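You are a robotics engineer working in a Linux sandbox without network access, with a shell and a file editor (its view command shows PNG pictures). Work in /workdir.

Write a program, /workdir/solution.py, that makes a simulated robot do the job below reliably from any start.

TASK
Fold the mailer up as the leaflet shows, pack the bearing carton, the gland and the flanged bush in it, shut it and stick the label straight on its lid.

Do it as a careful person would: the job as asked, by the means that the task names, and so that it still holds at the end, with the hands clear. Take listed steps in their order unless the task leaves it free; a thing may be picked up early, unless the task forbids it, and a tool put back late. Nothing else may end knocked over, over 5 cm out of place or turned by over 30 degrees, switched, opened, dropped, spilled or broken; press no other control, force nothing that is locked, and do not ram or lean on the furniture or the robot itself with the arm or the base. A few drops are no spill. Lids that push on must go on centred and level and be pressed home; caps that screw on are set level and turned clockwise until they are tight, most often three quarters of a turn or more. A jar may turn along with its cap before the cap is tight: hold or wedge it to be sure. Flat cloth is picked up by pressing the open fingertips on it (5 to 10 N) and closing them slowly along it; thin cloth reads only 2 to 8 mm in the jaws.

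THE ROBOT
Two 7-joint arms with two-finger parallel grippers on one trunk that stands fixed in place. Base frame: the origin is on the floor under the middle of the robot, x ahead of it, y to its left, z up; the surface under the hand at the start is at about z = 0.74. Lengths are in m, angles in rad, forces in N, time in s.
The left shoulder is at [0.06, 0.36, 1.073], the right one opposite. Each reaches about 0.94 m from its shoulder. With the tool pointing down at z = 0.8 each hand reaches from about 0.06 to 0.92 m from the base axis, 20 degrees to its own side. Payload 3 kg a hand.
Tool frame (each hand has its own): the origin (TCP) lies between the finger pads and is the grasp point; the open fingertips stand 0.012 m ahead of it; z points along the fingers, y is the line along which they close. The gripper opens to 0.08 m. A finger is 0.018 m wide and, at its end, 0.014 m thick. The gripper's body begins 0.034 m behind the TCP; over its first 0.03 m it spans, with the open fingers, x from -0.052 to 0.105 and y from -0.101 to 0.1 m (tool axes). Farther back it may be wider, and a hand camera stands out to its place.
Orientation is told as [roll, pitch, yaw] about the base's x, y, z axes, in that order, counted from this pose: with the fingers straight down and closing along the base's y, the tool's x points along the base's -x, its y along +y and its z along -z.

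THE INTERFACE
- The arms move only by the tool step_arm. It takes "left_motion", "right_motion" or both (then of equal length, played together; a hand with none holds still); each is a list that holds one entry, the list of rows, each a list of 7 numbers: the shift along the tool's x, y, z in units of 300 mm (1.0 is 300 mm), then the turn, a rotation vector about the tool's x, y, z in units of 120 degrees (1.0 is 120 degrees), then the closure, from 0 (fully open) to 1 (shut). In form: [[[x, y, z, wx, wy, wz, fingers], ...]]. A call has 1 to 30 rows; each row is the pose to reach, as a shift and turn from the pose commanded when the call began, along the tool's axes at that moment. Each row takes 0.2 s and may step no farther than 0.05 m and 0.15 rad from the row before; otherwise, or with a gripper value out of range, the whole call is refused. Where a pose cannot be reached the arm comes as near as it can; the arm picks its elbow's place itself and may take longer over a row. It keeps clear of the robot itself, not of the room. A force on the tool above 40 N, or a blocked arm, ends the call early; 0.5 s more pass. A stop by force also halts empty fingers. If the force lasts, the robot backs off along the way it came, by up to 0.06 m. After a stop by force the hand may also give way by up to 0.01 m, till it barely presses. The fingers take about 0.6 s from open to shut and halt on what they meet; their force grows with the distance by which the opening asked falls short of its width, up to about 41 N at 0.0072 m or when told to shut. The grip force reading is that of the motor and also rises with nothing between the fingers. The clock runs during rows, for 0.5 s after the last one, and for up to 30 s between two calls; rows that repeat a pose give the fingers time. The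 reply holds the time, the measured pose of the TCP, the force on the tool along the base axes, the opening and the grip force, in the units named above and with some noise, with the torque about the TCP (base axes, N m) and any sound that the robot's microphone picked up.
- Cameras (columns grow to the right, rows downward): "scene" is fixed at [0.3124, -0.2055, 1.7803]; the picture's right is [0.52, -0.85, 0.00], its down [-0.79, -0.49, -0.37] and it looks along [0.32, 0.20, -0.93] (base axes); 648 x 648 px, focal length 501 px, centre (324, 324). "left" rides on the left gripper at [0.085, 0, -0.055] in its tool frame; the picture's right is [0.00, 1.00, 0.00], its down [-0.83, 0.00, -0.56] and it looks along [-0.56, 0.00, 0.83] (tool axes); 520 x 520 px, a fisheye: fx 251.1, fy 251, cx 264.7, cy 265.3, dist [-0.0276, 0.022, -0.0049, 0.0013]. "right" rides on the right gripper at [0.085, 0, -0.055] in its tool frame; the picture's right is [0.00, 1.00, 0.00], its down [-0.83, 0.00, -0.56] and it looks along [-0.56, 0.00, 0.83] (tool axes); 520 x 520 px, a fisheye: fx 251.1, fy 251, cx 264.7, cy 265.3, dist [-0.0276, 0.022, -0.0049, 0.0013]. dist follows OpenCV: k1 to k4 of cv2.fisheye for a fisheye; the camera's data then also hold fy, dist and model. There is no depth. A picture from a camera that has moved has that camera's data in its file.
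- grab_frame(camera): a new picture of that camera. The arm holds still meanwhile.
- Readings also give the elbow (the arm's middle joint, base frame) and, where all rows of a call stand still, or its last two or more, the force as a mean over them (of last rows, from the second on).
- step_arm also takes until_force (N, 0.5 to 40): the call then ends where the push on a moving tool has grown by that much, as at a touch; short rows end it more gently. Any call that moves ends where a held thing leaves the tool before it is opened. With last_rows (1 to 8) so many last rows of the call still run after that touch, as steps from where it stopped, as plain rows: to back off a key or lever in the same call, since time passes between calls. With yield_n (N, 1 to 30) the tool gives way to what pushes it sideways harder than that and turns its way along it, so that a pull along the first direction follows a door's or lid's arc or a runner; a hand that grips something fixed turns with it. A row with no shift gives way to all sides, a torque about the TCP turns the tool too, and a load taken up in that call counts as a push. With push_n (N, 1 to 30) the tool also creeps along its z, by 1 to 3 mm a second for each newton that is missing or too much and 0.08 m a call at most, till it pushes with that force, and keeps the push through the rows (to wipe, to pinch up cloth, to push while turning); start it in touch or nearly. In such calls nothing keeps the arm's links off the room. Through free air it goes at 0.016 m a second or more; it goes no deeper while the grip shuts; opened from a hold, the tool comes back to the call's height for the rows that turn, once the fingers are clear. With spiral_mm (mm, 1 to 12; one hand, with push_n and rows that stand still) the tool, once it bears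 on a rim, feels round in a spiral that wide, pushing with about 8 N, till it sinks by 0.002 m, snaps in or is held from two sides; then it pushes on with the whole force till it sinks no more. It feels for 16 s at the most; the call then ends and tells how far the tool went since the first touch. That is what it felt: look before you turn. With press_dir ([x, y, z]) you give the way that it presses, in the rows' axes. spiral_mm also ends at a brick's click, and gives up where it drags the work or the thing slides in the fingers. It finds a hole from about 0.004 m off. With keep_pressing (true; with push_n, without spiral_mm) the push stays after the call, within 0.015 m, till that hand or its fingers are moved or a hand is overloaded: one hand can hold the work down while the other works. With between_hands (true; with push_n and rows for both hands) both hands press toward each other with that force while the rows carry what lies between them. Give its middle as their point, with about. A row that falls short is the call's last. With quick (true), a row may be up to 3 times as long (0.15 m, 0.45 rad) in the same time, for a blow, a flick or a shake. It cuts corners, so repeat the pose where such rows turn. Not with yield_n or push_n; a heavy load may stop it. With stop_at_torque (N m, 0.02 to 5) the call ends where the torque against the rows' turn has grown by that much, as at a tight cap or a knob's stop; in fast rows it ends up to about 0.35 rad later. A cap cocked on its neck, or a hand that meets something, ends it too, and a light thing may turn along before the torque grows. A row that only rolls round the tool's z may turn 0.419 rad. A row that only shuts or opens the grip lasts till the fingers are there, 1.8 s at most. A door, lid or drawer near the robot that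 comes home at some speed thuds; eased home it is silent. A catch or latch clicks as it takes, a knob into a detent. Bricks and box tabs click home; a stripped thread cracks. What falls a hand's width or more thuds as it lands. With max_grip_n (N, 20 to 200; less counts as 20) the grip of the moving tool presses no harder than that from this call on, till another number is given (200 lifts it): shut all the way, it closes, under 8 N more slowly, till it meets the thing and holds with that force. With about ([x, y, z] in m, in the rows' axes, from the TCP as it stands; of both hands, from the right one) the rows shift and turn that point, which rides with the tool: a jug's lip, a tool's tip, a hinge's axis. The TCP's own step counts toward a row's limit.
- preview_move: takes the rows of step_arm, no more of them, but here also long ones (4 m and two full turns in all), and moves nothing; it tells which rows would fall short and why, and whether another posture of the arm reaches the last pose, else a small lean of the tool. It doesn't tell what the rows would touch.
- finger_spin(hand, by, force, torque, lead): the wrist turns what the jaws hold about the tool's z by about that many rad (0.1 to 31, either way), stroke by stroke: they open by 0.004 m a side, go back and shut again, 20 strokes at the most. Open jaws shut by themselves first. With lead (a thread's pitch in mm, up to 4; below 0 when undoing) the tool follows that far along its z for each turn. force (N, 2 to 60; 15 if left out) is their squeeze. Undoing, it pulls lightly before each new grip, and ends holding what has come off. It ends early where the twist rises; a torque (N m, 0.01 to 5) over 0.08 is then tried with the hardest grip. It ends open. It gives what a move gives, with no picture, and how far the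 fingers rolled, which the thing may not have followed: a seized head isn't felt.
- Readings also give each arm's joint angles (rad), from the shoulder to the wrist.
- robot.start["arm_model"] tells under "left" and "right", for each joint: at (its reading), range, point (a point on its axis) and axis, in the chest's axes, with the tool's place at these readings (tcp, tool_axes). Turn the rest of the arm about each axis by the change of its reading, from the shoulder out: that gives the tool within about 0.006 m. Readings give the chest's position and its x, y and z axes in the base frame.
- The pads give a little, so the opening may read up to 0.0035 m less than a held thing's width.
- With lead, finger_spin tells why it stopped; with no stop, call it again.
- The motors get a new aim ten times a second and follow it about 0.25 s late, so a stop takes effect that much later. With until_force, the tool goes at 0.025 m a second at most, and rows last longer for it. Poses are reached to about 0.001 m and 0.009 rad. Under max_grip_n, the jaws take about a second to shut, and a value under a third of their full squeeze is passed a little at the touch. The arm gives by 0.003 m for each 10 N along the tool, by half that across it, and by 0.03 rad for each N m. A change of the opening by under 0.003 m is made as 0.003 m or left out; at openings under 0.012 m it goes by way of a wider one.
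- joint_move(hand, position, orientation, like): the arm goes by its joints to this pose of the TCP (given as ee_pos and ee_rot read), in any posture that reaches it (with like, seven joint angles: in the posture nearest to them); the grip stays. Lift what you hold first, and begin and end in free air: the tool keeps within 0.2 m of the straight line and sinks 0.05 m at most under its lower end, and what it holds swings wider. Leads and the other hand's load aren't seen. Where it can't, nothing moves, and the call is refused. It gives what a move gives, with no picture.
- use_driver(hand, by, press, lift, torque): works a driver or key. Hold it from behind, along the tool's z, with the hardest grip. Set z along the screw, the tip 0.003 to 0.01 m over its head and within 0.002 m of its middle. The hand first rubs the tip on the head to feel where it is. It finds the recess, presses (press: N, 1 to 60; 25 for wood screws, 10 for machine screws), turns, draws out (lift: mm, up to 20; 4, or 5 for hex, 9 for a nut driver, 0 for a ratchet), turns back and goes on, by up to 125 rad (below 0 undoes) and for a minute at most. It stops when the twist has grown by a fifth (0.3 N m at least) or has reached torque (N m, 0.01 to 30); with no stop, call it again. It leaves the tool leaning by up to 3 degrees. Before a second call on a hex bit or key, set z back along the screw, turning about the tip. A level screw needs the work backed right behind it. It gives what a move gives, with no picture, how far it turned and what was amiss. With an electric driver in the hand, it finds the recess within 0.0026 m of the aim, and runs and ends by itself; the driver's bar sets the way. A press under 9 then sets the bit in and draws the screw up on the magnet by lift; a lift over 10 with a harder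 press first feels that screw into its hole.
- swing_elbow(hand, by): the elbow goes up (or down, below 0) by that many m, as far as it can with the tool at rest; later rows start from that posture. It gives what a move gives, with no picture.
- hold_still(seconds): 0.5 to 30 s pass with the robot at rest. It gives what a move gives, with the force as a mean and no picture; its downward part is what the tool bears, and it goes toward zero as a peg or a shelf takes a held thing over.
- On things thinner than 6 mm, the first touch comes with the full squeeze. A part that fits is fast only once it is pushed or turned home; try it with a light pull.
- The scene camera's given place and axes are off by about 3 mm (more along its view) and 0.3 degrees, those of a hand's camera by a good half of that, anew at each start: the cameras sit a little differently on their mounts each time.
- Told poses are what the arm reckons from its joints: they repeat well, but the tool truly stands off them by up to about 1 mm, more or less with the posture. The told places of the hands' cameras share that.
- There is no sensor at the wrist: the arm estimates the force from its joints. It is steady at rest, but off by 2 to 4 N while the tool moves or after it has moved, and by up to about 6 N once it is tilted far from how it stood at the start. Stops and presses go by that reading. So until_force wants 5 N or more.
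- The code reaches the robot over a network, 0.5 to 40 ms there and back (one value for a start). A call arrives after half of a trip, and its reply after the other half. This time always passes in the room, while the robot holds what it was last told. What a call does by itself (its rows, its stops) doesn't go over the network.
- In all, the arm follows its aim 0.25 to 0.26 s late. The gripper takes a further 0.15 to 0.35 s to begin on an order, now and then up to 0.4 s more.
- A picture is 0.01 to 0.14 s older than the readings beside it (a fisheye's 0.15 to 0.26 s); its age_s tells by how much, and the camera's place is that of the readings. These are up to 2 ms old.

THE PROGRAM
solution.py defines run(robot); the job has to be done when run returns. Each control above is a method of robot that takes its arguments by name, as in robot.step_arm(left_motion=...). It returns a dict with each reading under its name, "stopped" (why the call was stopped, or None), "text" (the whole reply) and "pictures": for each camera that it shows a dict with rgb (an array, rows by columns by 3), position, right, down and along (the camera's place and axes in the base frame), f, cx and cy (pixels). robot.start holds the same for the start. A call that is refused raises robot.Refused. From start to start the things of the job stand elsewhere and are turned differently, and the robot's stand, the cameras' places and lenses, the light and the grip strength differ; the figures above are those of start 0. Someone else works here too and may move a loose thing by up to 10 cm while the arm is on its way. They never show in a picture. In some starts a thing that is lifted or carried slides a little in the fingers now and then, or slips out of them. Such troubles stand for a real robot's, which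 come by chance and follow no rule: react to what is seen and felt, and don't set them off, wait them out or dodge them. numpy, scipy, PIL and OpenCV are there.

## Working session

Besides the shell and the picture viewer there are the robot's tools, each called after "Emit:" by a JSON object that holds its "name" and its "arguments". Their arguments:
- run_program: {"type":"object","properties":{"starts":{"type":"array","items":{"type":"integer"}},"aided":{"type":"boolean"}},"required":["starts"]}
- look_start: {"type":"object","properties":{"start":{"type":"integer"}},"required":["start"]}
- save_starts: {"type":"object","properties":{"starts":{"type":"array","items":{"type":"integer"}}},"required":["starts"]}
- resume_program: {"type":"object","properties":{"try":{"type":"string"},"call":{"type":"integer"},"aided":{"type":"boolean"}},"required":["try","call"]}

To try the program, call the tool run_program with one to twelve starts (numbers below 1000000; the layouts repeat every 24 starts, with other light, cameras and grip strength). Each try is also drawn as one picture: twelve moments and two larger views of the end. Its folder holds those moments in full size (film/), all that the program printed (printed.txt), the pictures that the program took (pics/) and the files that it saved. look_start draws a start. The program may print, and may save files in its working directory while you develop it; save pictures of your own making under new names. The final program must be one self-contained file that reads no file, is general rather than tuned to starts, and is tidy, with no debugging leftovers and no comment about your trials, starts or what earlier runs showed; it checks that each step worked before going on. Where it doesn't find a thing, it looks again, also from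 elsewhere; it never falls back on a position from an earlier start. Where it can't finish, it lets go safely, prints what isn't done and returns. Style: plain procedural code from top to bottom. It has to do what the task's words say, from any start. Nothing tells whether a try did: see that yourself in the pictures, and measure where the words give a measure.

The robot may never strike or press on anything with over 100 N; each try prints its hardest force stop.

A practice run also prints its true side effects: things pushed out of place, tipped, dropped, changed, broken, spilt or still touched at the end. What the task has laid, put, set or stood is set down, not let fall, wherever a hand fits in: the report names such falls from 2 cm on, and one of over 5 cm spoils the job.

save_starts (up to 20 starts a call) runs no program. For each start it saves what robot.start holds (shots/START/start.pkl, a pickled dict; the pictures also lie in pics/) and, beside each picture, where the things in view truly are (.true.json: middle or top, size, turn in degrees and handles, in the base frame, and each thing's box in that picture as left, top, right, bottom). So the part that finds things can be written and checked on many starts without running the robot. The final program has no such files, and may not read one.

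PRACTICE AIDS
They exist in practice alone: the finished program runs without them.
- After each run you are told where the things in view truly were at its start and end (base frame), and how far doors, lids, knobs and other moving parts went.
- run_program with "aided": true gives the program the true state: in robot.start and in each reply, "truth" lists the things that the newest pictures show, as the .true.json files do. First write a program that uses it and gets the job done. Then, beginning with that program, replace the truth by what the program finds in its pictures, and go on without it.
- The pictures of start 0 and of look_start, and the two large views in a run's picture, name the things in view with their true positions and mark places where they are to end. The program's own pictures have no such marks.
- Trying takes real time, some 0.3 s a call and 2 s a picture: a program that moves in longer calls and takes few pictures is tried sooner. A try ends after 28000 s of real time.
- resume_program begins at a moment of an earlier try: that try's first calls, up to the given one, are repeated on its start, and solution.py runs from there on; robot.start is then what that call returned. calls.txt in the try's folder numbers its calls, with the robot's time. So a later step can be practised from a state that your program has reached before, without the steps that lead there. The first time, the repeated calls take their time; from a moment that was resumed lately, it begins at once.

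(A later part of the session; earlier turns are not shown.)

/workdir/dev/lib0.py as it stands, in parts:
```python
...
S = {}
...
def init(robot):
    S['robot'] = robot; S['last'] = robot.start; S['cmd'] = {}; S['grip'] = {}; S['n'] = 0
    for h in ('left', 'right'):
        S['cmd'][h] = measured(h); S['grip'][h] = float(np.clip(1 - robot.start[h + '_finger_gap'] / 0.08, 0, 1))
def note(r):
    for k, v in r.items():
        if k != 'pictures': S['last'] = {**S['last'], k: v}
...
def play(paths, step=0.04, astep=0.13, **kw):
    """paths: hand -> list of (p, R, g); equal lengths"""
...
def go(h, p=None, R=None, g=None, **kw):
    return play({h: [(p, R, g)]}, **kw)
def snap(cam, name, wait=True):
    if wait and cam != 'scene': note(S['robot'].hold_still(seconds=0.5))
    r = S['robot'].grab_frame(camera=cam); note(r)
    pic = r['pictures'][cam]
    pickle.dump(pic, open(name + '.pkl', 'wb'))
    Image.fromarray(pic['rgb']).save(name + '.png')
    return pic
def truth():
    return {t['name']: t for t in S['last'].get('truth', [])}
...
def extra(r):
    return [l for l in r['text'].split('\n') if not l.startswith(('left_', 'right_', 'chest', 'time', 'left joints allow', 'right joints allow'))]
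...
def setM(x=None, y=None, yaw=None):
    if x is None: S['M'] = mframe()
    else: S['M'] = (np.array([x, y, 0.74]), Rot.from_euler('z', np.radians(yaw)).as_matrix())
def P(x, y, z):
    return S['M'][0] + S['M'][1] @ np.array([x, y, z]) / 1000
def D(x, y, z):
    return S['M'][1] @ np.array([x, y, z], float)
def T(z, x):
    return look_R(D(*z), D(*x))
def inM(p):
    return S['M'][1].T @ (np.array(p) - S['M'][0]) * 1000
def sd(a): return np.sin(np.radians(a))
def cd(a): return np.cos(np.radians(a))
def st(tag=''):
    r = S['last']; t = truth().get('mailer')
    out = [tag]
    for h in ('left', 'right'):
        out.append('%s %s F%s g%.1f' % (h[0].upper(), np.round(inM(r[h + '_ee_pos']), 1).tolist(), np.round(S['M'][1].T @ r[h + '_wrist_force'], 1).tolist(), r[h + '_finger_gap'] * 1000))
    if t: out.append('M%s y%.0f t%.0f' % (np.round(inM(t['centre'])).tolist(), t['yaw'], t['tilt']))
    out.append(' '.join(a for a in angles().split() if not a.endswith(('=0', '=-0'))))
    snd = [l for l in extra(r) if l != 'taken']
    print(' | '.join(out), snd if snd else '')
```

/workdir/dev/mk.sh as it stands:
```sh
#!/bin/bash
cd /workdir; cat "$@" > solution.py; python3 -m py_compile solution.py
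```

Emit:
{"name": "run_program", "arguments": {"starts": [4], "aided": true}}

```text
start 4: the program ran to its end; ended at 46 s after 33 calls; force stops 0; side effects: sp box left side is still touched; picture: runs/005_start4/film.png
truly, at the start (base frame, m): mailer middle [0.451, -0.084, 0.741], turned -91.0 degrees; bearing carton middle [0.571, 0.138, 0.748], turned 106.0 degrees; mailer inside top [0.455, -0.084, 0.743], turned -91.0 degrees; gland middle [0.397, 0.25, 0.748], turned 152.0 degrees; flanged bush middle [0.311, 0.153, 0.749], turned 173.0 degrees; label middle [0.534, -0.365, 0.815], turned -95.0 degrees; mailer right inner wall middle [0.447, -0.286, 0.741], turned to 0.0 degrees (shut 90.0, open 0.0); mailer right wall top middle [0.447, -0.25, 0.741], turned to 0.0 degrees (shut 90.0, open 0.0); label feeder middle [0.576, -0.369, 0.777], turned -95.0 degrees; mailer right outer wall middle [0.448, -0.215, 0.741], turned to -0.0 degrees (shut 90.0, open 0.0); mailer right back ear middle [0.539, -0.207, 0.741], turned to 0.0 degrees (shut 90.0, open 0.0); mailer left lid wing middle [0.636, 0.023, 0.741], turned to 0.0 degrees (shut 90.0, open 0.0); mailer left back ear middle [0.544, 0.036, 0.741], turned to 0.0 degrees (shut 90.0, open 0.0); mailer left inner wall middle [0.456, 0.118, 0.741], turned to 0.0 degrees (shut 90.0, open 0.0); mailer right front ear middle [0.358, -0.203, 0.741], turned to -0.0 degrees (shut 90.0, open 0.0); mailer left wall top middle [0.455, 0.083, 0.741], turned to 0.0 degrees (shut 90.0, open 0.0)
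truly, at the end (base frame, m): mailer middle [0.453, -0.084, 0.742], turned -91.0 degrees; bearing carton middle [0.571, 0.138, 0.748], turned 106.0 degrees; mailer inside top [0.457, -0.084, 0.743], turned -91.0 degrees; gland middle [0.397, 0.25, 0.748], turned 152.0 degrees; flanged bush middle [0.311, 0.153, 0.749], turned 173.0 degrees; label middle [0.534, -0.365, 0.815], turned -95.0 degrees; mailer left outer wall middle [0.456, 0.047, 0.741], turned to -0.0 degrees (shut 90.0, open 0.0); mailer left wall top middle [0.457, 0.083, 0.742], turned to 0.1 degrees (shut 90.0, open 0.0); mailer left inner wall middle [0.458, 0.118, 0.742], turned to -0.0 degrees (shut 90.0, open 0.0); mailer front wall middle [0.362, -0.082, 0.742], turned to 0.0 degrees (shut 90.0, open 0.0); mailer right front ear middle [0.361, -0.203, 0.742], turned to 0.0 degrees (shut 90.0, open 0.0); mailer left front ear middle [0.366, 0.039, 0.742], turned to 0.0 degrees (shut 90.0, open 0.0); mailer left back ear middle [0.546, 0.035, 0.742], turned to 0.0 degrees (shut 90.0, open 0.0); mailer right outer wall middle [0.45, -0.215, 0.742], turned to 0.0 degrees (shut 90.0, open 0.0); mailer back wall middle [0.545, -0.086, 0.742], turned to -0.0 degrees (shut 90.0, open 0.0); mailer right wall top middle [0.45, -0.251, 0.742], turned to -0.0 degrees (shut 90.0, open 0.0)
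truly, parts that move: mailer right inner wall turns from 90 (shut) to 0 (open) degrees: 0 at the start, 0 to 0 on the way, -0 at the end; mailer right wall top turns from 90 (shut) to 0 (open) degrees: 0 at the start, 0 to 0 on the way, -0 at the end; mailer right outer wall turns from 90 (shut) to 0 (open) degrees: -0 at the start, -0 to -0 on the way, 0 at the end; mailer right back ear turns from 90 (shut) to 0 (open) degrees: 0 at the start, 0 to 0 on the way, 0 at the end; mailer left lid wing turns from 90 (shut) to 0 (open) degrees: 0 at the start, 0 to 0 on the way, 0 at the end; mailer left back ear turns from 90 (shut) to 0 (open) degrees: 0 at the start, 0 to 0 on the way, 0 at the end; mailer left inner wall turns from 90 (shut) to 0 (open) degrees: 0 at the start, 0 to 0 on the way, -0 at the end; mailer right front ear turns from 90 (shut) to 0 (open) degrees: -0 at the start, -0 to -0 on the way, 0 at the end
.1] F[-1.9, -1.4, 3.9] g0.0 | R [54.8, -134.4, 13.0] F[0.4, 2.9, -1.1] g0.0 | M[0.0, 0.0, 2.0] y-91 t0 |  
y-133 | L [-145.6, 0.2, 16.1] F[-2.0, -1.4, 3.9] g0.0 | R [55.3, -133.1, 12.9] F[1.4, 2.9, -1.5] g0.0 | M[0.0, 0.0, 2.0] y-91 t0 |  
y-132 | L [-145.6, 0.2, 16.1] F[-1.5, -1.1, 3.3] g0.0 | R [54.6, -132.3, 12.7] F[1.6, 2.9, 0.3] g0.0 | M[-0.0, 1.0, 2.0] y-91 t0 |  
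y-131 | L [-145.6, 0.2, 16.1] F[-1.6, -0.9, 3.3] g0.0 | R [55.0, -130.9, 12.9] F[2.4, 1.4, -1.0] g0.0 | M[-0.0, 2.0, 2.0] y-91 t0 |  
th3 | L [-145.6, 0.2, 16.2] F[-1.7, -1.0, 3.0] g0.0 | R [55.2, -130.9, 16.0] F[1.8, 2.5, -3.0] g0.0 | M[-0.0, 2.0, 2.0] y-91 t0 |  
th6 | L [-145.6, 0.2, 16.1] F[-1.6, -1.2, 3.8] g0.0 | R [55.3, -131.3, 18.5] F[-0.2, 2.3, -2.1] g0.0 | M[-0.0, 2.0, 2.0] y-91 t0 |  
th10 | L [-145.6, 0.2, 16.2] F[-1.6, -1.4, 3.0] g0.0 | R [54.8, -129.8, 23.0] F[0.1, 1.7, -1.9] g0.0 | M[-0.0, 2.0, 2.0] y-91 t0 |  
th15 | L [-145.6, 0.2, 16.1] F[-2.0, -1.5, 2.6] g0.0 | R [54.6, -129.1, 27.9] F[0.9, 2.6, -1.4] g0.0 | M[-0.0, 2.0, 2.0] y-91 t0 |  
th20 | L [-145.6, 0.2, 16.1] F[-1.7, -1.7, 3.1] g0.0 | R [54.8, -127.1, 32.1] F[1.2, 3.1, -1.1] g0.0 | M[-0.0, 2.0, 2.0] y-91 t0 |  
th30 | L [-145.6, 0.2, 16.1] F[-2.3, -1.7, 3.1] g0.0 | R [55.4, -122.5, 41.5] F[1.5, 2.4, 0.5] g0.0 | M[-0.0, 2.0, 2.0] y-91 t0 |  
th45 | L [-145.6, 0.2, 16.2] F[-1.7, -1.8, 1.1] g0.0 | R [55.1, -112.3, 52.7] F[0.8, 1.5, -0.8] g0.0 | M[-0.0, 2.0, 2.0] y-91 t0 |  
y-95 | L [-145.6, 0.2, 16.1] F[-1.4, -1.8, 1.3] g0.0 | R [55.4, -95.5, 52.7] F[1.9, -1.6, 0.1] g0.0 | M[-0.0, 2.0, 2.0] y-91 t0 |  
y-80 | L [-145.6, 0.2, 16.1] F[-1.9, -2.0, 1.6] g0.0 | R [55.3, -80.2, 52.9] F[-0.9, 0.3, -0.9] g0.0 | M[-0.0, 2.0, 2.0] y-91 t0 |  
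y-68 | L [-145.6, 0.2, 16.1] F[-1.6, -1.8, 1.1] g0.0 | R [55.4, -68.3, 52.5] F[1.7, -0.4, -1.4] g0.0 | M[-0.0, 2.0, 2.0] y-91 t0 |  
back | L [-145.6, 0.2, 16.1] F[-2.6, -3.4, 5.1] g0.0 | R [55.1, -130.2, 53.4] F[-0.8, 2.4, 1.3] g0.0 | M[-0.0, 2.0, 1.0] y-91 t0 |  
wait | L [-145.6, 0.2, 16.1] F[-2.0, -1.7, 1.7] g0.0 | R [55.2, -130.2, 53.2] F[-0.9, 2.2, 1.4] g0.0 | M[-0.0, 2.0, 2.0] y-91 t0 |  
over1 | L [-145.6, 0.2, 16.1] F[-1.9, -1.1, 1.8] g0.0 | R [55.5, -50.2, 48.1] F[-0.7, -0.0, 0.1] g0.0 | M[-0.0, 2.0, 2.0] y-91 t0 |  
back | L [-145.6, 0.2, 16.1] F[-1.5, -1.4, 1.7] g0.0 | R [55.3, -130.0, 47.5] F[0.7, 4.4, -0.6] g0.0 | M[-0.0, 2.0, 2.0] y-91 t0 |  
wait | L [-145.6, 0.2, 16.1] F[-2.0, -1.5, 1.7] g0.0 | R [55.3, -129.9, 47.5] F[0.6, 4.4, -0.6] g0.0 | M[-0.0, 2.0, 2.0] y-91 t0 |
```

```bash
cd /workdir; cat $(ls -d runs/* | tail -1)/printed.txt
```

```text
near | L [-144.5, -0.4, 25.3] F[-2.8, -1.8, 1.3] g0.0 | R [54.5, -138.4, 22.5] F[0.2, 1.9, 0.3] g0.0 | M[0.0, 0.0, 1.0] y-91 t0 |  
Ltouch | L [-145.6, 0.2, 16.1] F[-2.0, -0.8, 3.5] g0.0 | R [54.7, -138.1, 22.5] F[0.3, 2.6, -0.6] g0.0 | M[0.0, 0.0, 2.0] y-91 t0 |  ["stopped in row 6 (left hand): the force on the tool changed by as much as was asked; the commanded pose now lies on the row's line, as far along as the tool got"]
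["stopped in row 6 (left hand): the force on the tool changed by as much as was asked; the commanded pose now lies on the row's line, as far along as the tool got"]
Rtouch | L [-145.6, 0.2, 16.1] F[-1.6, -1.1, 3.2] g0.0 | R [54.9, -137.9, 12.0] F[2.2, 3.5, 0.4] g0.0 | M[0.0, 0.0, 2.0] y-91 t0 |  ["stopped in row 13 (right hand): the force on the tool changed by as much as was asked; the commanded pose now lies on the row's line, as far along as the tool got"]
still | L [-145.6, 0.2, 16.1] F[-1.6, -0.9, 3.5] g0.0 | R [54.8, -137.9, 12.0] F[1.7, 3.4, -0.2] g0.0 | M[0.0, 0.0, 2.0] y-91 t0 |  
up | L [-145.6, 0.2, 16.1] F[-1.7, -1.1, 3.4] g0.0 | R [54.8, -137.9, 13.2] F[0.7, 2.6, -1.0] g0.0 | M[0.0, 0.0, 2.0] y-91 t0 |  
y-135 | L [-145.6, 0.2, 16.1] F[-2.0, -1.5, 4.1] g0.0 | R [55.1, -135.6, 12.7] F[0.8, 1.4, -1.2] g0.0 | M[0.0, 0.0, 2.0] y-91 t0 |  
y-134 | L [-145.6, 0.2, 16.1] F[-1.9, -1.4, 3.9] g0.0 | R [54.8, -134.4, 13.0] F[0.4, 2.9, -1.1] g0.0 | M[0.0, 0.0, 2.0] y-91 t0 |  
y-133 | L [-145.6, 0.2, 16.1] F[-2.0, -1.4, 3.9] g0.0 | R [55.3, -133.1, 12.9] F[1.4, 2.9, -1.5] g0.0 | M[0.0, 0.0, 2.0] y-91 t0 |  
y-132 | L [-145.6, 0.2, 16.1] F[-1.5, -1.1, 3.3] g0.0 | R [54.6, -132.3, 12.7] F[1.6, 2.9, 0.3] g0.0 | M[-0.0, 1.0, 2.0] y-91 t0 |  
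y-131 | L [-145.6, 0.2, 16.1] F[-1.6, -0.9, 3.3] g0.0 | R [55.0, -130.9, 12.9] F[2.4, 1.4, -1.0] g0.0 | M[-0.0, 2.0, 2.0] y-91 t0 |  
th3 | L [-145.6, 0.2, 16.2] F[-1.7, -1.0, 3.0] g0.0 | R [55.2, -130.9, 16.0] F[1.8, 2.5, -3.0] g0.0 | M[-0.0, 2.0, 2.0] y-91 t0 |  
th6 | L [-145.6, 0.2, 16.1] F[-1.6, -1.2, 3.8] g0.0 | R [55.3, -131.3, 18.5] F[-0.2, 2.3, -2.1] g0.0 | M[-0.0, 2.0, 2.0] y-91 t0 |  
th10 | L [-145.6, 0.2, 16.2] F[-1.6, -1.4, 3.0] g0.0 | R [54.8, -129.8, 23.0] F[0.1, 1.7, -1.9] g0.0 | M[-0.0, 2.0, 2.0] y-91 t0 |  
th15 | L [-145.6, 0.2, 16.1] F[-2.0, -1.5, 2.6] g0.0 | R [54.6, -129.1, 27.9] F[0.9, 2.6, -1.4] g0.0 | M[-0.0, 2.0, 2.0] y-91 t0 |  
th20 | L [-145.6, 0.2, 16.1] F[-1.7, -1.7, 3.1] g0.0 | R [54.8, -127.1, 32.1] F[1.2, 3.1, -1.1] g0.0 | M[-0.0, 2.0, 2.0] y-91 t0 |  
th30 | L [-145.6, 0.2, 16.1] F[-2.3, -1.7, 3.1] g0.0 | R [55.4, -122.5, 41.5] F[1.5, 2.4, 0.5] g0.0 | M[-0.0, 2.0, 2.0] y-91 t0 |  
th45 | L [-145.6, 0.2, 16.2] F[-1.7, -1.8, 1.1] g0.0 | R [55.1, -112.3, 52.7] F[0.8, 1.5, -0.8] g0.0 | M[-0.0, 2.0, 2.0] y-91 t0 |  
y-95 | L [-145.6, 0.2, 16.1] F[-1.4, -1.8, 1.3] g0.0 | R [55.4, -95.5, 52.7] F[1.9, -1.6, 0.1] g0.0 | M[-0.0, 2.0, 2.0] y-91 t0 |  
y-80 | L [-145.6, 0.2, 16.1] F[-1.9, -2.0, 1.6] g0.0 | R [55.3, -80.2, 52.9] F[-0.9, 0.3, -0.9] g0.0 | M[-0.0, 2.0, 2.0] y-91 t0 |  
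y-68 | L [-145.6, 0.2, 16.1] F[-1.6, -1.8, 1.1] g0.0 | R [55.4, -68.3, 52.5] F[1.7, -0.4, -1.4] g0.0 | M[-0.0, 2.0, 2.0] y-91 t0 |  
back | L [-145.6, 0.2, 16.1] F[-2.6, -3.4, 5.1] g0.0 | R [55.1, -130.2, 53.4] F[-0.8, 2.4, 1.3] g0.0 | M[-0.0, 2.0, 1.0] y-91 t0 |  
wait | L [-145.6, 0.2, 16.1] F[-2.0, -1.7, 1.7] g0.0 | R [55.2, -130.2, 53.2] F[-0.9, 2.2, 1.4] g0.0 | M[-0.0, 2.0, 2.0] y-91 t0 |  
over1 | L [-145.6, 0.2, 16.1] F[-1.9, -1.1, 1.8] g0.0 | R [55.5, -50.2, 48.1] F[-0.7, -0.0, 0.1] g0.0 | M[-0.0, 2.0, 2.0] y-91 t0 |  
back | L [-145.6, 0.2, 16.1] F[-1.5, -1.4, 1.7] g0.0 | R [55.3, -130.0, 47.5] F[0.7, 4.4, -0.6] g0.0 | M[-0.0, 2.0, 2.0] y-91 t0 |  
wait | L [-145.6, 0.2, 16.1] F[-2.0, -1.5, 1.7] g0.0 | R [55.3, -129.9, 47.5] F[0.6, 4.4, -0.6] g0.0 | M[-0.0, 2.0, 2.0] y-91 t0 |  
```

```bash
cd /workdir; cat >> dev/lib0.py <<'E'
def print(*a, **k):
    with open('log.txt', 'a') as f: f.write(' '.join(str(x) for x in a) + '\n')
E
python3 - <<'E'
s=open('/workdir/dev/lib0.py').read()
s=s.replace("snd = [l for l in extra(r) if l != 'taken']","snd = [l[:90] for l in extra(r) if l != 'taken' and 'by as much as was asked' not in l]")
open('/workdir/dev/lib0.py','w').write(s)
E
cat > dev/log.sh <<'E'
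#!/bin/bash
cd /workdir; d=$(ls -d runs/* | tail -1); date; echo $d; cat $d/log.txt
E
chmod +x dev/log.sh
cat > dev/e2.py <<'E'
def run(robot):
    init(robot); setM(0.451,-0.084,-91.3)
    RL=T([0.2,0,-1],[-1,0,0]); RR=T([0,0,-1],[0,-1,0])
    play({'left':[(P(-125,0,120),RL,1)],'right':[(P(40,-138,120),RR,1)]})
    play({'left':[(P(-125,0,25),RL,1)],'right':[(P(40,-138,22),RR,1)]}); st('near')
    go('left',P(-125,0,9),step=0.004); st('Lpress')
    snap('right','a0'); snap('scene','s0')
    go('right',P(40,-138,12.7)); st('low')
    go('right',P(40,-130.5,12.7),step=0.002); st('push')
    L=62.5
    for th in (2,5,10,20):
        go('right',P(40,-59-9-L*cd(th),12.7+L*sd(th)*0.9),step=0.003); st('th%d'%th)
    go('right',P(40,-140,40)); st('off')
    t=inM(truth()['mailer']['centre']); dy=t[1]
    RR=T([0,0.07,-1],[1,0,0])
    c=lambda y,z: P(40,y+dy,z)+RR@np.array([0,0.04*np.sign((RR.T@D(0,1,0))[1]),-0.012])
    go('right',c(-130,30),RR,0); snap('right','a1')
    go('right',c(-128,1.7),step=0.005); st('low')
    for y in (-124,-122.5,-121):
        go('right',c(y,1.7),step=0.002); st('push')
    L=62
    for th in (2,5,10,20,30):
        go('right',c(-59-L*cd(th),1.7+L*sd(th)*0.9),step=0.003); st('th%d'%th)
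    snap('right','a2')
E
dev/mk.sh dev/lib0.py dev/e2.py
```

```text
(no output)
```

Emit:
{"name": "run_program", "arguments": {"starts": [4], "aided": true}}

```text
start 4: the program ran to its end; ended at 28 s after 27 calls; force stops 0; side effects: sp box left side is still touched; picture: runs/006_start4/film.png
truly, at the start (base frame, m): mailer middle [0.451, -0.084, 0.741], turned -91.0 degrees; bearing carton middle [0.571, 0.138, 0.748], turned 106.0 degrees; mailer inside top [0.455, -0.084, 0.743], turned -91.0 degrees; gland middle [0.397, 0.25, 0.748], turned 152.0 degrees; flanged bush middle [0.311, 0.153, 0.749], turned 173.0 degrees; label middle [0.534, -0.365, 0.815], turned -95.0 degrees; mailer right inner wall middle [0.447, -0.286, 0.741], turned to 0.0 degrees (shut 90.0, open 0.0); mailer right wall top middle [0.447, -0.25, 0.741], turned to 0.0 degrees (shut 90.0, open 0.0); label feeder middle [0.576, -0.369, 0.777], turned -95.0 degrees; mailer right outer wall middle [0.448, -0.215, 0.741], turned to -0.0 degrees (shut 90.0, open 0.0); mailer right back ear middle [0.539, -0.207, 0.741], turned to 0.0 degrees (shut 90.0, open 0.0); mailer left lid wing middle [0.636, 0.023, 0.741], turned to 0.0 degrees (shut 90.0, open 0.0); mailer left back ear middle [0.544, 0.036, 0.741], turned to 0.0 degrees (shut 90.0, open 0.0); mailer left inner wall middle [0.456, 0.118, 0.741], turned to 0.0 degrees (shut 90.0, open 0.0); mailer right front ear middle [0.358, -0.203, 0.741], turned to -0.0 degrees (shut 90.0, open 0.0); mailer left wall top middle [0.455, 0.083, 0.741], turned to 0.0 degrees (shut 90.0, open 0.0)
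truly, at the end (base frame, m): mailer middle [0.454, -0.084, 0.741], turned -91.0 degrees; bearing carton middle [0.571, 0.138, 0.748], turned 106.0 degrees; mailer inside top [0.458, -0.084, 0.743], turned -91.0 degrees; gland middle [0.397, 0.25, 0.748], turned 152.0 degrees; label middle [0.534, -0.365, 0.815], turned -95.0 degrees; mailer left outer wall middle [0.455, 0.047, 0.741], turned to -0.0 degrees (shut 90.0, open 0.0); mailer left wall top middle [0.455, 0.082, 0.741], turned to 0.1 degrees (shut 90.0, open 0.0); mailer front wall middle [0.362, -0.083, 0.742], turned to 0.4 degrees (shut 90.0, open 0.0); mailer left inner wall middle [0.456, 0.118, 0.742], turned to -0.0 degrees (shut 90.0, open 0.0); mailer left front ear middle [0.365, 0.038, 0.742], turned to 0.0 degrees (shut 90.0, open 0.0); mailer left back ear middle [0.545, 0.036, 0.742], turned to 0.0 degrees (shut 90.0, open 0.0); mailer right front ear middle [0.362, -0.205, 0.742], turned to 0.0 degrees (shut 90.0, open 0.0); mailer right outer wall middle [0.452, -0.215, 0.742], turned to -0.0 degrees (shut 90.0, open 0.0); mailer right wall top middle [0.452, -0.251, 0.742], turned to -0.0 degrees (shut 90.0, open 0.0); mailer back wall middle [0.545, -0.085, 0.741], turned to -0.0 degrees (shut 90.0, open 0.0); mailer left lid wing middle [0.637, 0.025, 0.742], turned to 0.0 degrees (shut 90.0, open 0.0)
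truly, parts that move: mailer right inner wall turns from 90 (shut) to 0 (open) degrees: 0 at the start, 0 to 0 on the way, 0 at the end; mailer right wall top turns from 90 (shut) to 0 (open) degrees: 0 at the start, 0 to 0 on the way, -0 at the end; mailer right outer wall turns from 90 (shut) to 0 (open) degrees: -0 at the start, -0 to -0 on the way, -0 at the end; mailer right back ear turns from 90 (shut) to 0 (open) degrees: 0 at the start, 0 to 0 on the way, 0 at the end; mailer left lid wing turns from 90 (shut) to 0 (open) degrees: 0 at the start, 0 to 0 on the way, 0 at the end; mailer left back ear turns from 90 (shut) to 0 (open) degrees: 0 at the start, 0 to 0 on the way, 0 at the end; mailer left inner wall turns from 90 (shut) to 0 (open) degrees: 0 at the start, 0 to 0 on the way, -0 at the end; mailer right front ear turns from 90 (shut) to 0 (open) degrees: -0 at the start, -0 to -0 on the way, 0 at the end
```

```bash
/workdir/dev/log.sh
```

```text
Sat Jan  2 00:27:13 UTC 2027
runs/006_start4
near | L [-124.6, -0.1, 25.2] F[-3.0, -2.1, 1.1] g0.0 | R [39.1, -138.4, 22.3] F[0.2, 2.2, 0.7] g0.0 | M[0.0, 0.0, 1.0] y-91 t0 |  
  off left [0.3 0.4 6.7] 0.006 []
Lpress | L [-125.4, 0.3, 15.7] F[-4.0, -5.4, 19.1] g0.0 | R [39.2, -138.5, 22.6] F[-0.3, 3.3, -0.6] g0.0 | M[0.0, 0.0, 1.0] y-91 t0 |  
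low | L [-125.4, 0.3, 15.7] F[-3.4, -5.3, 18.7] g0.0 | R [39.8, -138.7, 13.4] F[1.2, 0.9, 1.7] g0.0 | M[0.0, 0.0, 1.0] y-91 t0 |  
push | L [-125.1, 0.8, 15.7] F[-5.2, -3.5, 18.3] g0.0 | R [39.7, -131.1, 12.9] F[1.6, -1.4, -0.9] g0.0 | M[-0.0, 1.0, 2.0] y-91 t0 |  
th2 | L [-125.0, 0.8, 15.7] F[-4.8, -3.3, 18.0] g0.0 | R [39.8, -131.2, 15.1] F[-0.4, 1.6, -2.0] g0.0 | M[-0.0, 1.0, 1.0] y-91 t0 |  
th5 | L [-125.0, 0.8, 15.7] F[-5.1, -4.3, 19.1] g0.0 | R [39.7, -130.4, 18.5] F[-0.1, 2.3, -2.8] g0.0 | M[-0.0, 1.0, 1.0] y-91 t0 |  
th10 | L [-125.0, 0.8, 15.7] F[-4.8, -4.0, 18.7] g0.0 | R [40.1, -130.0, 22.7] F[0.7, 1.7, 0.4] g0.0 | M[-0.0, 1.0, 1.0] y-91 t0 |  
th20 | L [-125.0, 0.8, 15.7] F[-5.0, -3.8, 18.4] g0.0 | R [40.0, -126.9, 32.1] F[1.6, 3.2, -2.5] g0.0 | M[-0.0, 1.0, 1.0] y-91 t0 |  
off | L [-125.0, 0.8, 15.7] F[-4.2, -3.1, 17.3] g0.0 | R [40.1, -140.1, 40.6] F[1.9, 0.8, -0.1] g0.0 | M[-0.0, 1.0, 1.0] y-91 t0 |  
low | L [-125.0, 1.0, 16.0] F[-4.4, -3.9, 18.3] g0.0 | R [40.0, -88.4, 16.2] F[-0.6, 1.0, 0.6] g80.0 | M[-0.0, 1.0, 1.0] y-91 t0 |  
push | L [-125.0, 1.0, 16.0] F[-4.9, -3.8, 18.5] g0.0 | R [39.9, -84.7, 16.7] F[0.9, 1.1, -0.2] g80.0 | M[-0.0, 1.0, 1.0] y-91 t0 |  
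push | L [-124.9, 1.0, 16.0] F[-4.6, -3.4, 18.4] g0.0 | R [40.0, -83.1, 16.7] F[0.7, 1.1, 0.0] g80.0 | M[-0.0, 2.0, 1.0] y-91 t0 |  
push | L [-124.7, 1.3, 16.0] F[-4.2, -3.2, 18.3] g0.0 | R [40.5, -81.7, 16.3] F[0.4, -1.1, 0.2] g80.0 | M[-0.0, 3.0, 1.0] y-91 t0 |  
th2 | L [-124.7, 1.3, 16.0] F[-3.5, -2.8, 17.8] g0.0 | R [40.1, -80.7, 18.7] F[1.3, 2.4, 0.5] g80.0 | M[-0.0, 3.0, 1.0] y-91 t0 |  
th5 | L [-124.7, 1.3, 16.0] F[-3.1, -2.8, 18.1] g0.0 | R [39.8, -81.1, 21.7] F[0.0, 2.6, -0.4] g80.0 | M[-0.0, 3.0, 1.0] y-91 t0 |  
th10 | L [-124.7, 1.3, 16.0] F[-3.1, -3.2, 17.8] g0.0 | R [40.3, -80.1, 26.6] F[-1.2, 1.3, -3.1] g80.0 | M[-0.0, 3.0, 1.0] y-91 t0 |  
th20 | L [-124.7, 1.3, 16.0] F[-3.3, -3.2, 18.4] g0.0 | R [39.9, -77.8, 35.6] F[1.4, 0.3, -1.2] g80.0 | M[-0.0, 3.0, 1.0] y-91 t0 |  
th30 | L [-124.7, 1.3, 16.0] F[-2.8, -3.5, 18.5] g0.0 | R [40.4, -72.7, 45.2] F[0.9, 0.8, -1.2] g80.0 | M[-0.0, 3.0, 1.0] y-91 t0 |  
```

```bash
cd /workdir; cat > dev/e2.py <<'E'
def run(robot):
    init(robot); setM(0.451,-0.084,-91.3)
    RL=T([0,0,-1],[0,1,0]); RL=T([0,0,-1],[0,-1,0]); RR=T([0,0,-1],[0,-1,0])
    play({'left':[(P(-150,170,160),RL,0),(P(0,170,120),RL,0)],'right':[(P(100,-138,160),RR,1),(P(25,-138,120),RR,1)]})
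    play({'left':[(P(0,170,25),RL,0)],'right':[(P(25,-138,22),RR,1)]}); st('near')
    go('left',P(0,170,8),step=0.004); st('Lpress')
    snap('right','a0'); snap('scene','s0')
    go('right',P(25,-138,12.3)); st('low')
    go('right',P(25,-130,12.3),step=0.002); st('push')
    L=62
    for th in (1,2,5,10,20):
        go('right',P(25,-59-9-L*cd(th),12.3+L*sd(th)*0.9),step=0.003); st('th%d'%th)
    go('right',P(25,-140,40)); st('off')
    t=inM(truth()['mailer']['centre']); dy=t[1]
    RR=T([0,0.07,-1],[1,0,0])
    c=lambda y,z: P(25,y+dy,z)+RR@np.array([0,0.04*np.sign((RR.T@D(0,1,0))[1]),-0.012])
    go('right',c(-130,30),RR,0); snap('right','a1')
    go('right',c(-128,1.2),step=0.005); st('low')
    for y in (-124,-122,-120):
        go('right',c(y,1.2),step=0.002); st('push')
    L=61
    for th in (1,2,5,10,20,30):
        go('right',c(-59-L*cd(th),1.2+L*sd(th)*0.9),step=0.003); st('th%d'%th)
    snap('right','a2')
E
dev/mk.sh dev/lib0.py dev/e2.py
```

```text
(no output)
```

Emit:
{"name": "run_program", "arguments": {"starts": [4], "aided": true}}

```text
start 4: the program ran to its end; ended at 30 s after 30 calls; force stops 0; side effects: sp box lid is still touched; picture: runs/007_start4/film.png
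truly, at the start (base frame, m): mailer middle [0.451, -0.084, 0.741], turned -91.0 degrees; bearing carton middle [0.571, 0.138, 0.748], turned 106.0 degrees; mailer inside top [0.455, -0.084, 0.743], turned -91.0 degrees; gland middle [0.397, 0.25, 0.748], turned 152.0 degrees; flanged bush middle [0.311, 0.153, 0.749], turned 173.0 degrees; label middle [0.534, -0.365, 0.815], turned -95.0 degrees; mailer right inner wall middle [0.447, -0.286, 0.741], turned to 0.0 degrees (shut 90.0, open 0.0); mailer right wall top middle [0.447, -0.25, 0.741], turned to 0.0 degrees (shut 90.0, open 0.0); label feeder middle [0.576, -0.369, 0.777], turned -95.0 degrees; mailer right outer wall middle [0.448, -0.215, 0.741], turned to -0.0 degrees (shut 90.0, open 0.0); mailer right back ear middle [0.539, -0.207, 0.741], turned to 0.0 degrees (shut 90.0, open 0.0); mailer left lid wing middle [0.636, 0.023, 0.741], turned to 0.0 degrees (shut 90.0, open 0.0); mailer left back ear middle [0.544, 0.036, 0.741], turned to 0.0 degrees (shut 90.0, open 0.0); mailer left inner wall middle [0.456, 0.118, 0.741], turned to 0.0 degrees (shut 90.0, open 0.0); mailer right front ear middle [0.358, -0.203, 0.741], turned to -0.0 degrees (shut 90.0, open 0.0); mailer left wall top middle [0.455, 0.083, 0.741], turned to 0.0 degrees (shut 90.0, open 0.0)
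truly, at the end (base frame, m): mailer middle [0.454, -0.085, 0.742], turned -91.0 degrees; bearing carton middle [0.571, 0.138, 0.748], turned 106.0 degrees; mailer inside top [0.458, -0.085, 0.743], turned -91.0 degrees; gland middle [0.397, 0.25, 0.748], turned 152.0 degrees; flanged bush middle [0.311, 0.153, 0.749], turned 173.0 degrees; label middle [0.534, -0.365, 0.815], turned -95.0 degrees; mailer lid middle [0.636, -0.088, 0.741], turned to 0.1 degrees (shut 90.0, open 0.0); mailer front wall middle [0.363, -0.084, 0.742], turned to 0.3 degrees (shut 90.0, open 0.0); mailer back wall middle [0.546, -0.087, 0.742], turned to -0.1 degrees (shut 90.0, open 0.0); mailer tuck flap middle [0.722, -0.09, 0.741], turned to 0.0 degrees (shut 90.0, open 0.0); mailer right front ear middle [0.362, -0.205, 0.742], turned to 0.0 degrees (shut 90.0, open 0.0); mailer right lid wing middle [0.634, -0.199, 0.742], turned to 0.0 degrees (shut 90.0, open 0.0); mailer left lid wing middle [0.638, 0.023, 0.742], turned to 0.0 degrees (shut 90.0, open 0.0); mailer right outer wall middle [0.452, -0.216, 0.742], turned to -0.0 degrees (shut 90.0, open 0.0); mailer right back ear middle [0.542, -0.208, 0.742], turned to 0.0 degrees (shut 90.0, open 0.0); mailer left back ear middle [0.547, 0.035, 0.742], turned to 0.0 degrees (shut 90.0, open 0.0)
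truly, parts that move: mailer right inner wall turns from 90 (shut) to 0 (open) degrees: 0 at the start, 0 to 0 on the way, 0 at the end; mailer right wall top turns from 90 (shut) to 0 (open) degrees: 0 at the start, 0 to 0 on the way, 0 at the end; mailer right outer wall turns from 90 (shut) to 0 (open) degrees: -0 at the start, -0 to -0 on the way, -0 at the end; mailer right back ear turns from 90 (shut) to 0 (open) degrees: 0 at the start, 0 to 0 on the way, 0 at the end; mailer left lid wing turns from 90 (shut) to 0 (open) degrees: 0 at the start, 0 to 0 on the way, 0 at the end; mailer left back ear turns from 90 (shut) to 0 (open) degrees: 0 at the start, 0 to 0 on the way, 0 at the end; mailer left inner wall turns from 90 (shut) to 0 (open) degrees: 0 at the start, 0 to 0 on the way, 0 at the end; mailer right front ear turns from 90 (shut) to 0 (open) degrees: -0 at the start, -0 to -0 on the way, 0 at the end
```

```bash
/workdir/dev/log.sh
```

```text
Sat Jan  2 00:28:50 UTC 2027
runs/007_start4
near | L [-0.8, 169.8, 25.5] F[-1.7, -1.1, 0.9] g80.0 | R [24.3, -137.9, 22.1] F[-0.7, 1.3, 1.7] g0.0 | M[0.0, 0.0, 1.0] y-91 t0 |  
  off left [0.7 0.2 6.5] 0.001 []
Lpress | L [-0.2, 170.7, 14.5] F[-4.5, -4.2, 12.7] g80.0 | R [24.5, -138.4, 21.8] F[0.7, 0.3, -0.2] g0.0 | M[-0.0, 1.0, 2.0] y-91 t0 |  
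low | L [-0.1, 170.8, 14.5] F[-3.9, -4.0, 12.9] g80.0 | R [24.8, -138.6, 12.3] F[-0.7, 0.8, 0.4] g0.0 | M[-0.0, 1.0, 2.0] y-91 t0 |  
push | L [0.1, 171.6, 14.6] F[-3.2, -2.1, 10.9] g80.0 | R [24.4, -131.3, 12.7] F[1.3, -4.0, 1.3] g0.0 | M[-0.0, 1.0, 2.0] y-91 t0 |  
th1 | L [0.2, 171.8, 14.6] F[-2.7, -1.4, 10.7] g80.0 | R [24.9, -131.0, 13.5] F[0.8, -3.0, 1.2] g0.0 | M[1.0, 2.0, 2.0] y-91 t0 |  
th2 | L [0.2, 171.8, 14.6] F[-2.9, -1.1, 10.9] g80.0 | R [24.9, -130.9, 14.2] F[1.7, -1.3, -0.9] g0.0 | M[1.0, 2.0, 2.0] y-91 t0 |  
th5 | L [0.2, 172.0, 14.6] F[-2.1, -1.0, 10.0] g80.0 | R [24.9, -131.0, 17.4] F[2.3, 0.7, -2.8] g0.0 | M[1.0, 2.0, 3.0] y-91 t1 | bw=1 
th10 | L [0.2, 172.0, 14.6] F[-2.3, -1.3, 10.6] g80.0 | R [25.4, -129.5, 22.3] F[2.9, 1.7, -3.6] g0.0 | M[1.0, 2.0, 2.0] y-91 t0 |  
th20 | L [0.2, 172.0, 14.6] F[-2.7, -1.5, 10.5] g80.0 | R [24.6, -126.8, 31.6] F[0.8, 2.6, -2.6] g0.0 | M[1.0, 2.0, 2.0] y-91 t0 |  
off | L [0.2, 172.0, 14.6] F[-2.4, -1.1, 10.1] g80.0 | R [25.2, -140.0, 39.9] F[1.8, 3.7, 0.4] g0.0 | M[1.0, 2.0, 2.0] y-91 t0 |  
low | L [0.2, 172.0, 14.6] F[-2.2, -1.4, 10.6] g80.0 | R [24.6, -87.4, 16.1] F[-0.6, 1.0, 1.5] g80.0 | M[1.0, 2.0, 2.0] y-91 t0 |  
push | L [0.2, 172.0, 14.6] F[-2.3, -1.5, 10.9] g80.0 | R [24.8, -83.4, 16.4] F[-0.5, 0.4, -1.4] g80.0 | M[1.0, 2.0, 2.0] y-91 t0 |  
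push | L [0.2, 172.0, 14.6] F[-2.4, -1.2, 10.7] g80.0 | R [24.5, -82.8, 16.2] F[-1.1, -1.5, 0.8] g80.0 | M[1.0, 2.0, 2.0] y-91 t0 |  
push | L [0.2, 172.7, 14.9] F[-2.4, 0.2, 11.7] g80.0 | R [25.2, -81.7, 16.1] F[-1.0, -4.5, 1.9] g80.0 | M[1.0, 3.0, 2.0] y-91 t0 |  
th1 | L [0.2, 173.0, 14.8] F[-1.5, 1.6, 11.7] g80.0 | R [25.2, -81.4, 16.3] F[-0.1, -5.3, 1.3] g80.0 | M[1.0, 3.0, 2.0] y-91 t0 |  
th2 | L [0.1, 173.0, 14.8] F[-1.6, 1.5, 10.7] g80.0 | R [25.3, -81.3, 17.6] F[-0.7, -4.4, 0.2] g80.0 | M[1.0, 3.0, 2.0] y-91 t0 |  
th5 | L [0.1, 173.2, 14.8] F[-1.5, 1.9, 11.0] g80.0 | R [25.0, -81.2, 20.7] F[0.4, -3.1, -2.4] g80.0 | M[1.0, 3.0, 3.0] y-91 t1 | bw=1 
th10 | L [-0.2, 173.4, 14.8] F[-1.4, 2.4, 10.9] g80.0 | R [24.5, -80.7, 24.5] F[0.5, -6.0, -1.1] g80.0 | M[1.0, 3.0, 5.0] y-91 t2 | bw=1 lid=1 
th20 | L [-0.3, 173.4, 14.8] F[-0.9, 2.4, 11.5] g80.0 | R [25.3, -75.4, 34.8] F[-0.4, 1.3, -0.1] g80.0 | M[1.0, 3.0, 2.0] y-91 t0 |  
th30 | L [-0.3, 173.3, 14.8] F[-0.9, 2.4, 11.1] g80.0 | R [25.0, -71.1, 43.5] F[1.9, 0.3, -0.8] g80.0 | M[1.0, 3.0, 2.0] y-91 t0 |  
```

```bash
cd /workdir; cat >> dev/lib0.py <<'E'
# name: parent, pivot, axis, centre
PAN = {'front wall': (None, (0, -59), (-1, 0), (0, -91.3)), 'back wall': (None, (0, 59), (1, 0), (0, 91.6)),
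       'lid': ('back wall', (0, 124.1), (1, 0), (0, 181.4)), 'tuck flap': ('lid', (0, 238.7), (1, 0), (0, 267.7))}
for s_, n_ in ((1, 'right'), (-1, 'left')):
    PAN[n_ + ' outer wall'] = (None, (s_ * 98.3, 0), (0, -s_), (s_ * 131, 0))
    PAN[n_ + ' wall top'] = (n_ + ' outer wall', (s_ * 163.3, 0), (0, -s_), (s_ * 166.8, 0))
    PAN[n_ + ' inner wall'] = (n_ + ' wall top', (s_ * 170, 0), (0, -s_), (s_ * 202.2, 0))
    PAN[n_ + ' front ear'] = ('front wall', (s_ * 94.9, -92.2), (0, -s_), (s_ * 121.3, -90.1))
    PAN[n_ + ' back ear'] = ('back wall', (s_ * 94.9, 92.3), (0, -s_), (s_ * 121.3, 90.2))
    PAN[n_ + ' lid wing'] = ('lid', (s_ * 86.9, 179.9), (0, -s_), (s_ * 111, 182.1))
def fkp(name, A, pt):
    pt = np.array(pt, float)
    while name:
        par, pv, ax, _ = PAN[name]; pv = np.array([*pv, 1.5])
        pt = pv + Rot.from_rotvec(np.array([*ax, 0.0]) * np.radians(A[name])).apply(pt - pv); name = par
    return pt
def tangles():
    return {n[7:]: t['now'] for n, t in truth().items() if 'now' in t}
def mframe():
    Tt = truth(); A = tangles(); a = [[0, 0, 1.5], [0, 4, 1.5]]; b = [Tt['mailer']['centre'], Tt['mailer inside']['top']] if 'mailer inside' in Tt else [Tt['mailer']['centre']]
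    a = a[:len(b)]
    for n in A:
        for key, pt, nm in (('pivot', PAN[n][1], PAN[n][0]), ('centre', PAN[n][3], n)):
            try: a.append(fkp(nm, A, [*pt, 1.5])); b.append(Tt['mailer ' + n][key])
            except KeyError: pass
    a = np.array(a)[:, :2] / 1000; b = np.array(b)[:, :2]; am = a.mean(0); bm = b.mean(0); a -= am; b = b - bm
    y = np.arctan2((a[:, 0] * b[:, 1] - a[:, 1] * b[:, 0]).sum(), (a * b).sum()) if np.abs(a).max() > 0.04 else np.radians(Tt['mailer']['yaw'])
    R = Rot.from_euler('z', y).as_matrix()
    return np.array([*(bm - R[:2, :2] @ am), 0.74]), R
def rel():
    o, R = mframe(); d = S['M'][1].T @ R
    return np.round([*inM(o)[:2], np.degrees(np.arctan2(d[1, 0], d[0, 0]))], 1).tolist()
def at(p, R, off):
    """TCP position so that the tool point off (mm) lies at p"""
    return p - R @ np.array(off, float) / 1000
E
sed -i "s/out.append('M%s y%.0f t%.0f' % (np.round(inM(t\['centre'\])).tolist(), t\['yaw'\], t\['tilt'\]))/out.append('M%s z%.0f t%.0f' % (rel(), inM(t['centre'])[2], t['tilt']))/" dev/lib0.py
cat > dev/e2.py <<'E'
def run(robot):
    init(robot); setM(); print(S['M'])
    RL=T([0,0,-1],[0,-1,0]); RR=T([0,0,-1],[0,-1,0])
    play({'left':[(P(-150,170,160),RL,0),(P(0,170,120),RL,0)],'right':[(P(100,-138,160),RR,1),(P(25,-138,120),RR,1)]})
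    play({'left':[(P(0,170,25),RL,0)],'right':[(P(25,-138,40),RR,1)]}); st('near')
    go('left',P(0,170,11),step=0.004); st('Lpress')
    snap('right','a0'); snap('scene','s0')
    for face,z0,pre,adv,tilt in (('side',0.0,2,0.2,0),('side',0.0,2,0.2,30),('pad',0.3,2,0.2,0),('pad',0.3,2,0.2,25)):
        setM()
        def pose(y,z,t):
            if face=='side':
                R=T([0,sd(t),-cd(t)],[0,-1,0]); return (at(P(25,y,z),R,[-8.8,0,12]),R,1)
            t+=4.5
            R=T([0,sd(t),-cd(t)],[1,0,0]); return (at(P(25,y,z+1),R,[0,40*np.sign((R.T@D(0,-1,0))[1]),12]),R,0)
        play({'right':[pose(-130,30,0)]}); play({'right':[pose(-130,z0,0)]},step=0.008); 
        play({'right':[pose(-123.5+pre,z0,0)]},step=0.002); st(face+' low')
        play({'right':[pose(-123.5+pre+adv*h,z0+h,tilt*max(0,h-3)/17) for h in np.arange(2,21,2)]},step=0.01); st('lift tilt%d'%tilt)
        note(robot.hold_still(seconds=2)); st('wait')
        play({'right':[pose(-150,25,0)]})
E
dev/mk.sh dev/lib0.py dev/e2.py
```

```text
(no output)
```

Emit:
{"name": "run_program", "arguments": {"starts": [4], "aided": true}}

```text
start 4: the program ran to its end; ended at 49 s after 31 calls; force stops 0; side effects: sp box lid is still touched; picture: runs/008_start4/film.png
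truly, at the start (base frame, m): mailer middle [0.451, -0.084, 0.741], turned -91.0 degrees; bearing carton middle [0.571, 0.138, 0.748], turned 106.0 degrees; mailer inside top [0.455, -0.084, 0.743], turned -91.0 degrees; gland middle [0.397, 0.25, 0.748], turned 152.0 degrees; flanged bush middle [0.311, 0.153, 0.749], turned 173.0 degrees; label middle [0.534, -0.365, 0.815], turned -95.0 degrees; mailer right inner wall middle [0.447, -0.286, 0.741], turned to 0.0 degrees (shut 90.0, open 0.0); mailer right wall top middle [0.447, -0.25, 0.741], turned to 0.0 degrees (shut 90.0, open 0.0); label feeder middle [0.576, -0.369, 0.777], turned -95.0 degrees; mailer right outer wall middle [0.448, -0.215, 0.741], turned to -0.0 degrees (shut 90.0, open 0.0); mailer right back ear middle [0.539, -0.207, 0.741], turned to 0.0 degrees (shut 90.0, open 0.0); mailer left lid wing middle [0.636, 0.023, 0.741], turned to 0.0 degrees (shut 90.0, open 0.0); mailer left back ear middle [0.544, 0.036, 0.741], turned to 0.0 degrees (shut 90.0, open 0.0); mailer left inner wall middle [0.456, 0.118, 0.741], turned to 0.0 degrees (shut 90.0, open 0.0); mailer right front ear middle [0.358, -0.203, 0.741], turned to -0.0 degrees (shut 90.0, open 0.0); mailer left wall top middle [0.455, 0.083, 0.741], turned to 0.0 degrees (shut 90.0, open 0.0)
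truly, at the end (base frame, m): mailer middle [0.456, -0.084, 0.742], turned -91.0 degrees; bearing carton middle [0.571, 0.138, 0.748], turned 106.0 degrees; mailer inside top [0.46, -0.085, 0.743], turned -91.0 degrees; gland middle [0.397, 0.25, 0.748], turned 152.0 degrees; flanged bush middle [0.311, 0.153, 0.749], turned 173.0 degrees; label middle [0.534, -0.365, 0.815], turned -95.0 degrees; mailer lid middle [0.637, -0.087, 0.741], turned to 0.1 degrees (shut 90.0, open 0.0); mailer front wall middle [0.364, -0.083, 0.742], turned to 0.5 degrees (shut 90.0, open 0.0); mailer back wall middle [0.547, -0.086, 0.742], turned to -0.2 degrees (shut 90.0, open 0.0); mailer tuck flap middle [0.723, -0.088, 0.742], turned to 0.0 degrees (shut 90.0, open 0.0); mailer right front ear middle [0.364, -0.204, 0.742], turned to -0.0 degrees (shut 90.0, open 0.0); mailer right lid wing middle [0.636, -0.198, 0.742], turned to 0.0 degrees (shut 90.0, open 0.0); mailer left lid wing middle [0.639, 0.024, 0.742], turned to 0.0 degrees (shut 90.0, open 0.0); mailer right back ear middle [0.544, -0.207, 0.742], turned to 0.0 degrees (shut 90.0, open 0.0); mailer left back ear middle [0.548, 0.035, 0.742], turned to 0.0 degrees (shut 90.0, open 0.0); mailer left front ear middle [0.367, 0.038, 0.742], turned to -0.0 degrees (shut 90.0, open 0.0)
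truly, parts that move: mailer right inner wall turns from 90 (shut) to 0 (open) degrees: 0 at the start, 0 to 0 on the way, 0 at the end; mailer right wall top turns from 90 (shut) to 0 (open) degrees: 0 at the start, 0 to 0 on the way, 0 at the end; mailer right outer wall turns from 90 (shut) to 0 (open) degrees: -0 at the start, -0 to 0.3 on the way, 0 at the end; mailer right back ear turns from 90 (shut) to 0 (open) degrees: 0 at the start, 0 to 0 on the way, 0 at the end; mailer left lid wing turns from 90 (shut) to 0 (open) degrees: 0 at the start, 0 to 0 on the way, 0 at the end; mailer left back ear turns from 90 (shut) to 0 (open) degrees: 0 at the start, 0 to 0 on the way, 0 at the end; mailer left inner wall turns from 90 (shut) to 0 (open) degrees: 0 at the start, 0 to 0 on the way, 0 at the end; mailer right front ear turns from 90 (shut) to 0 (open) degrees: -0 at the start, -0 to -0 on the way, -0 at the end
```

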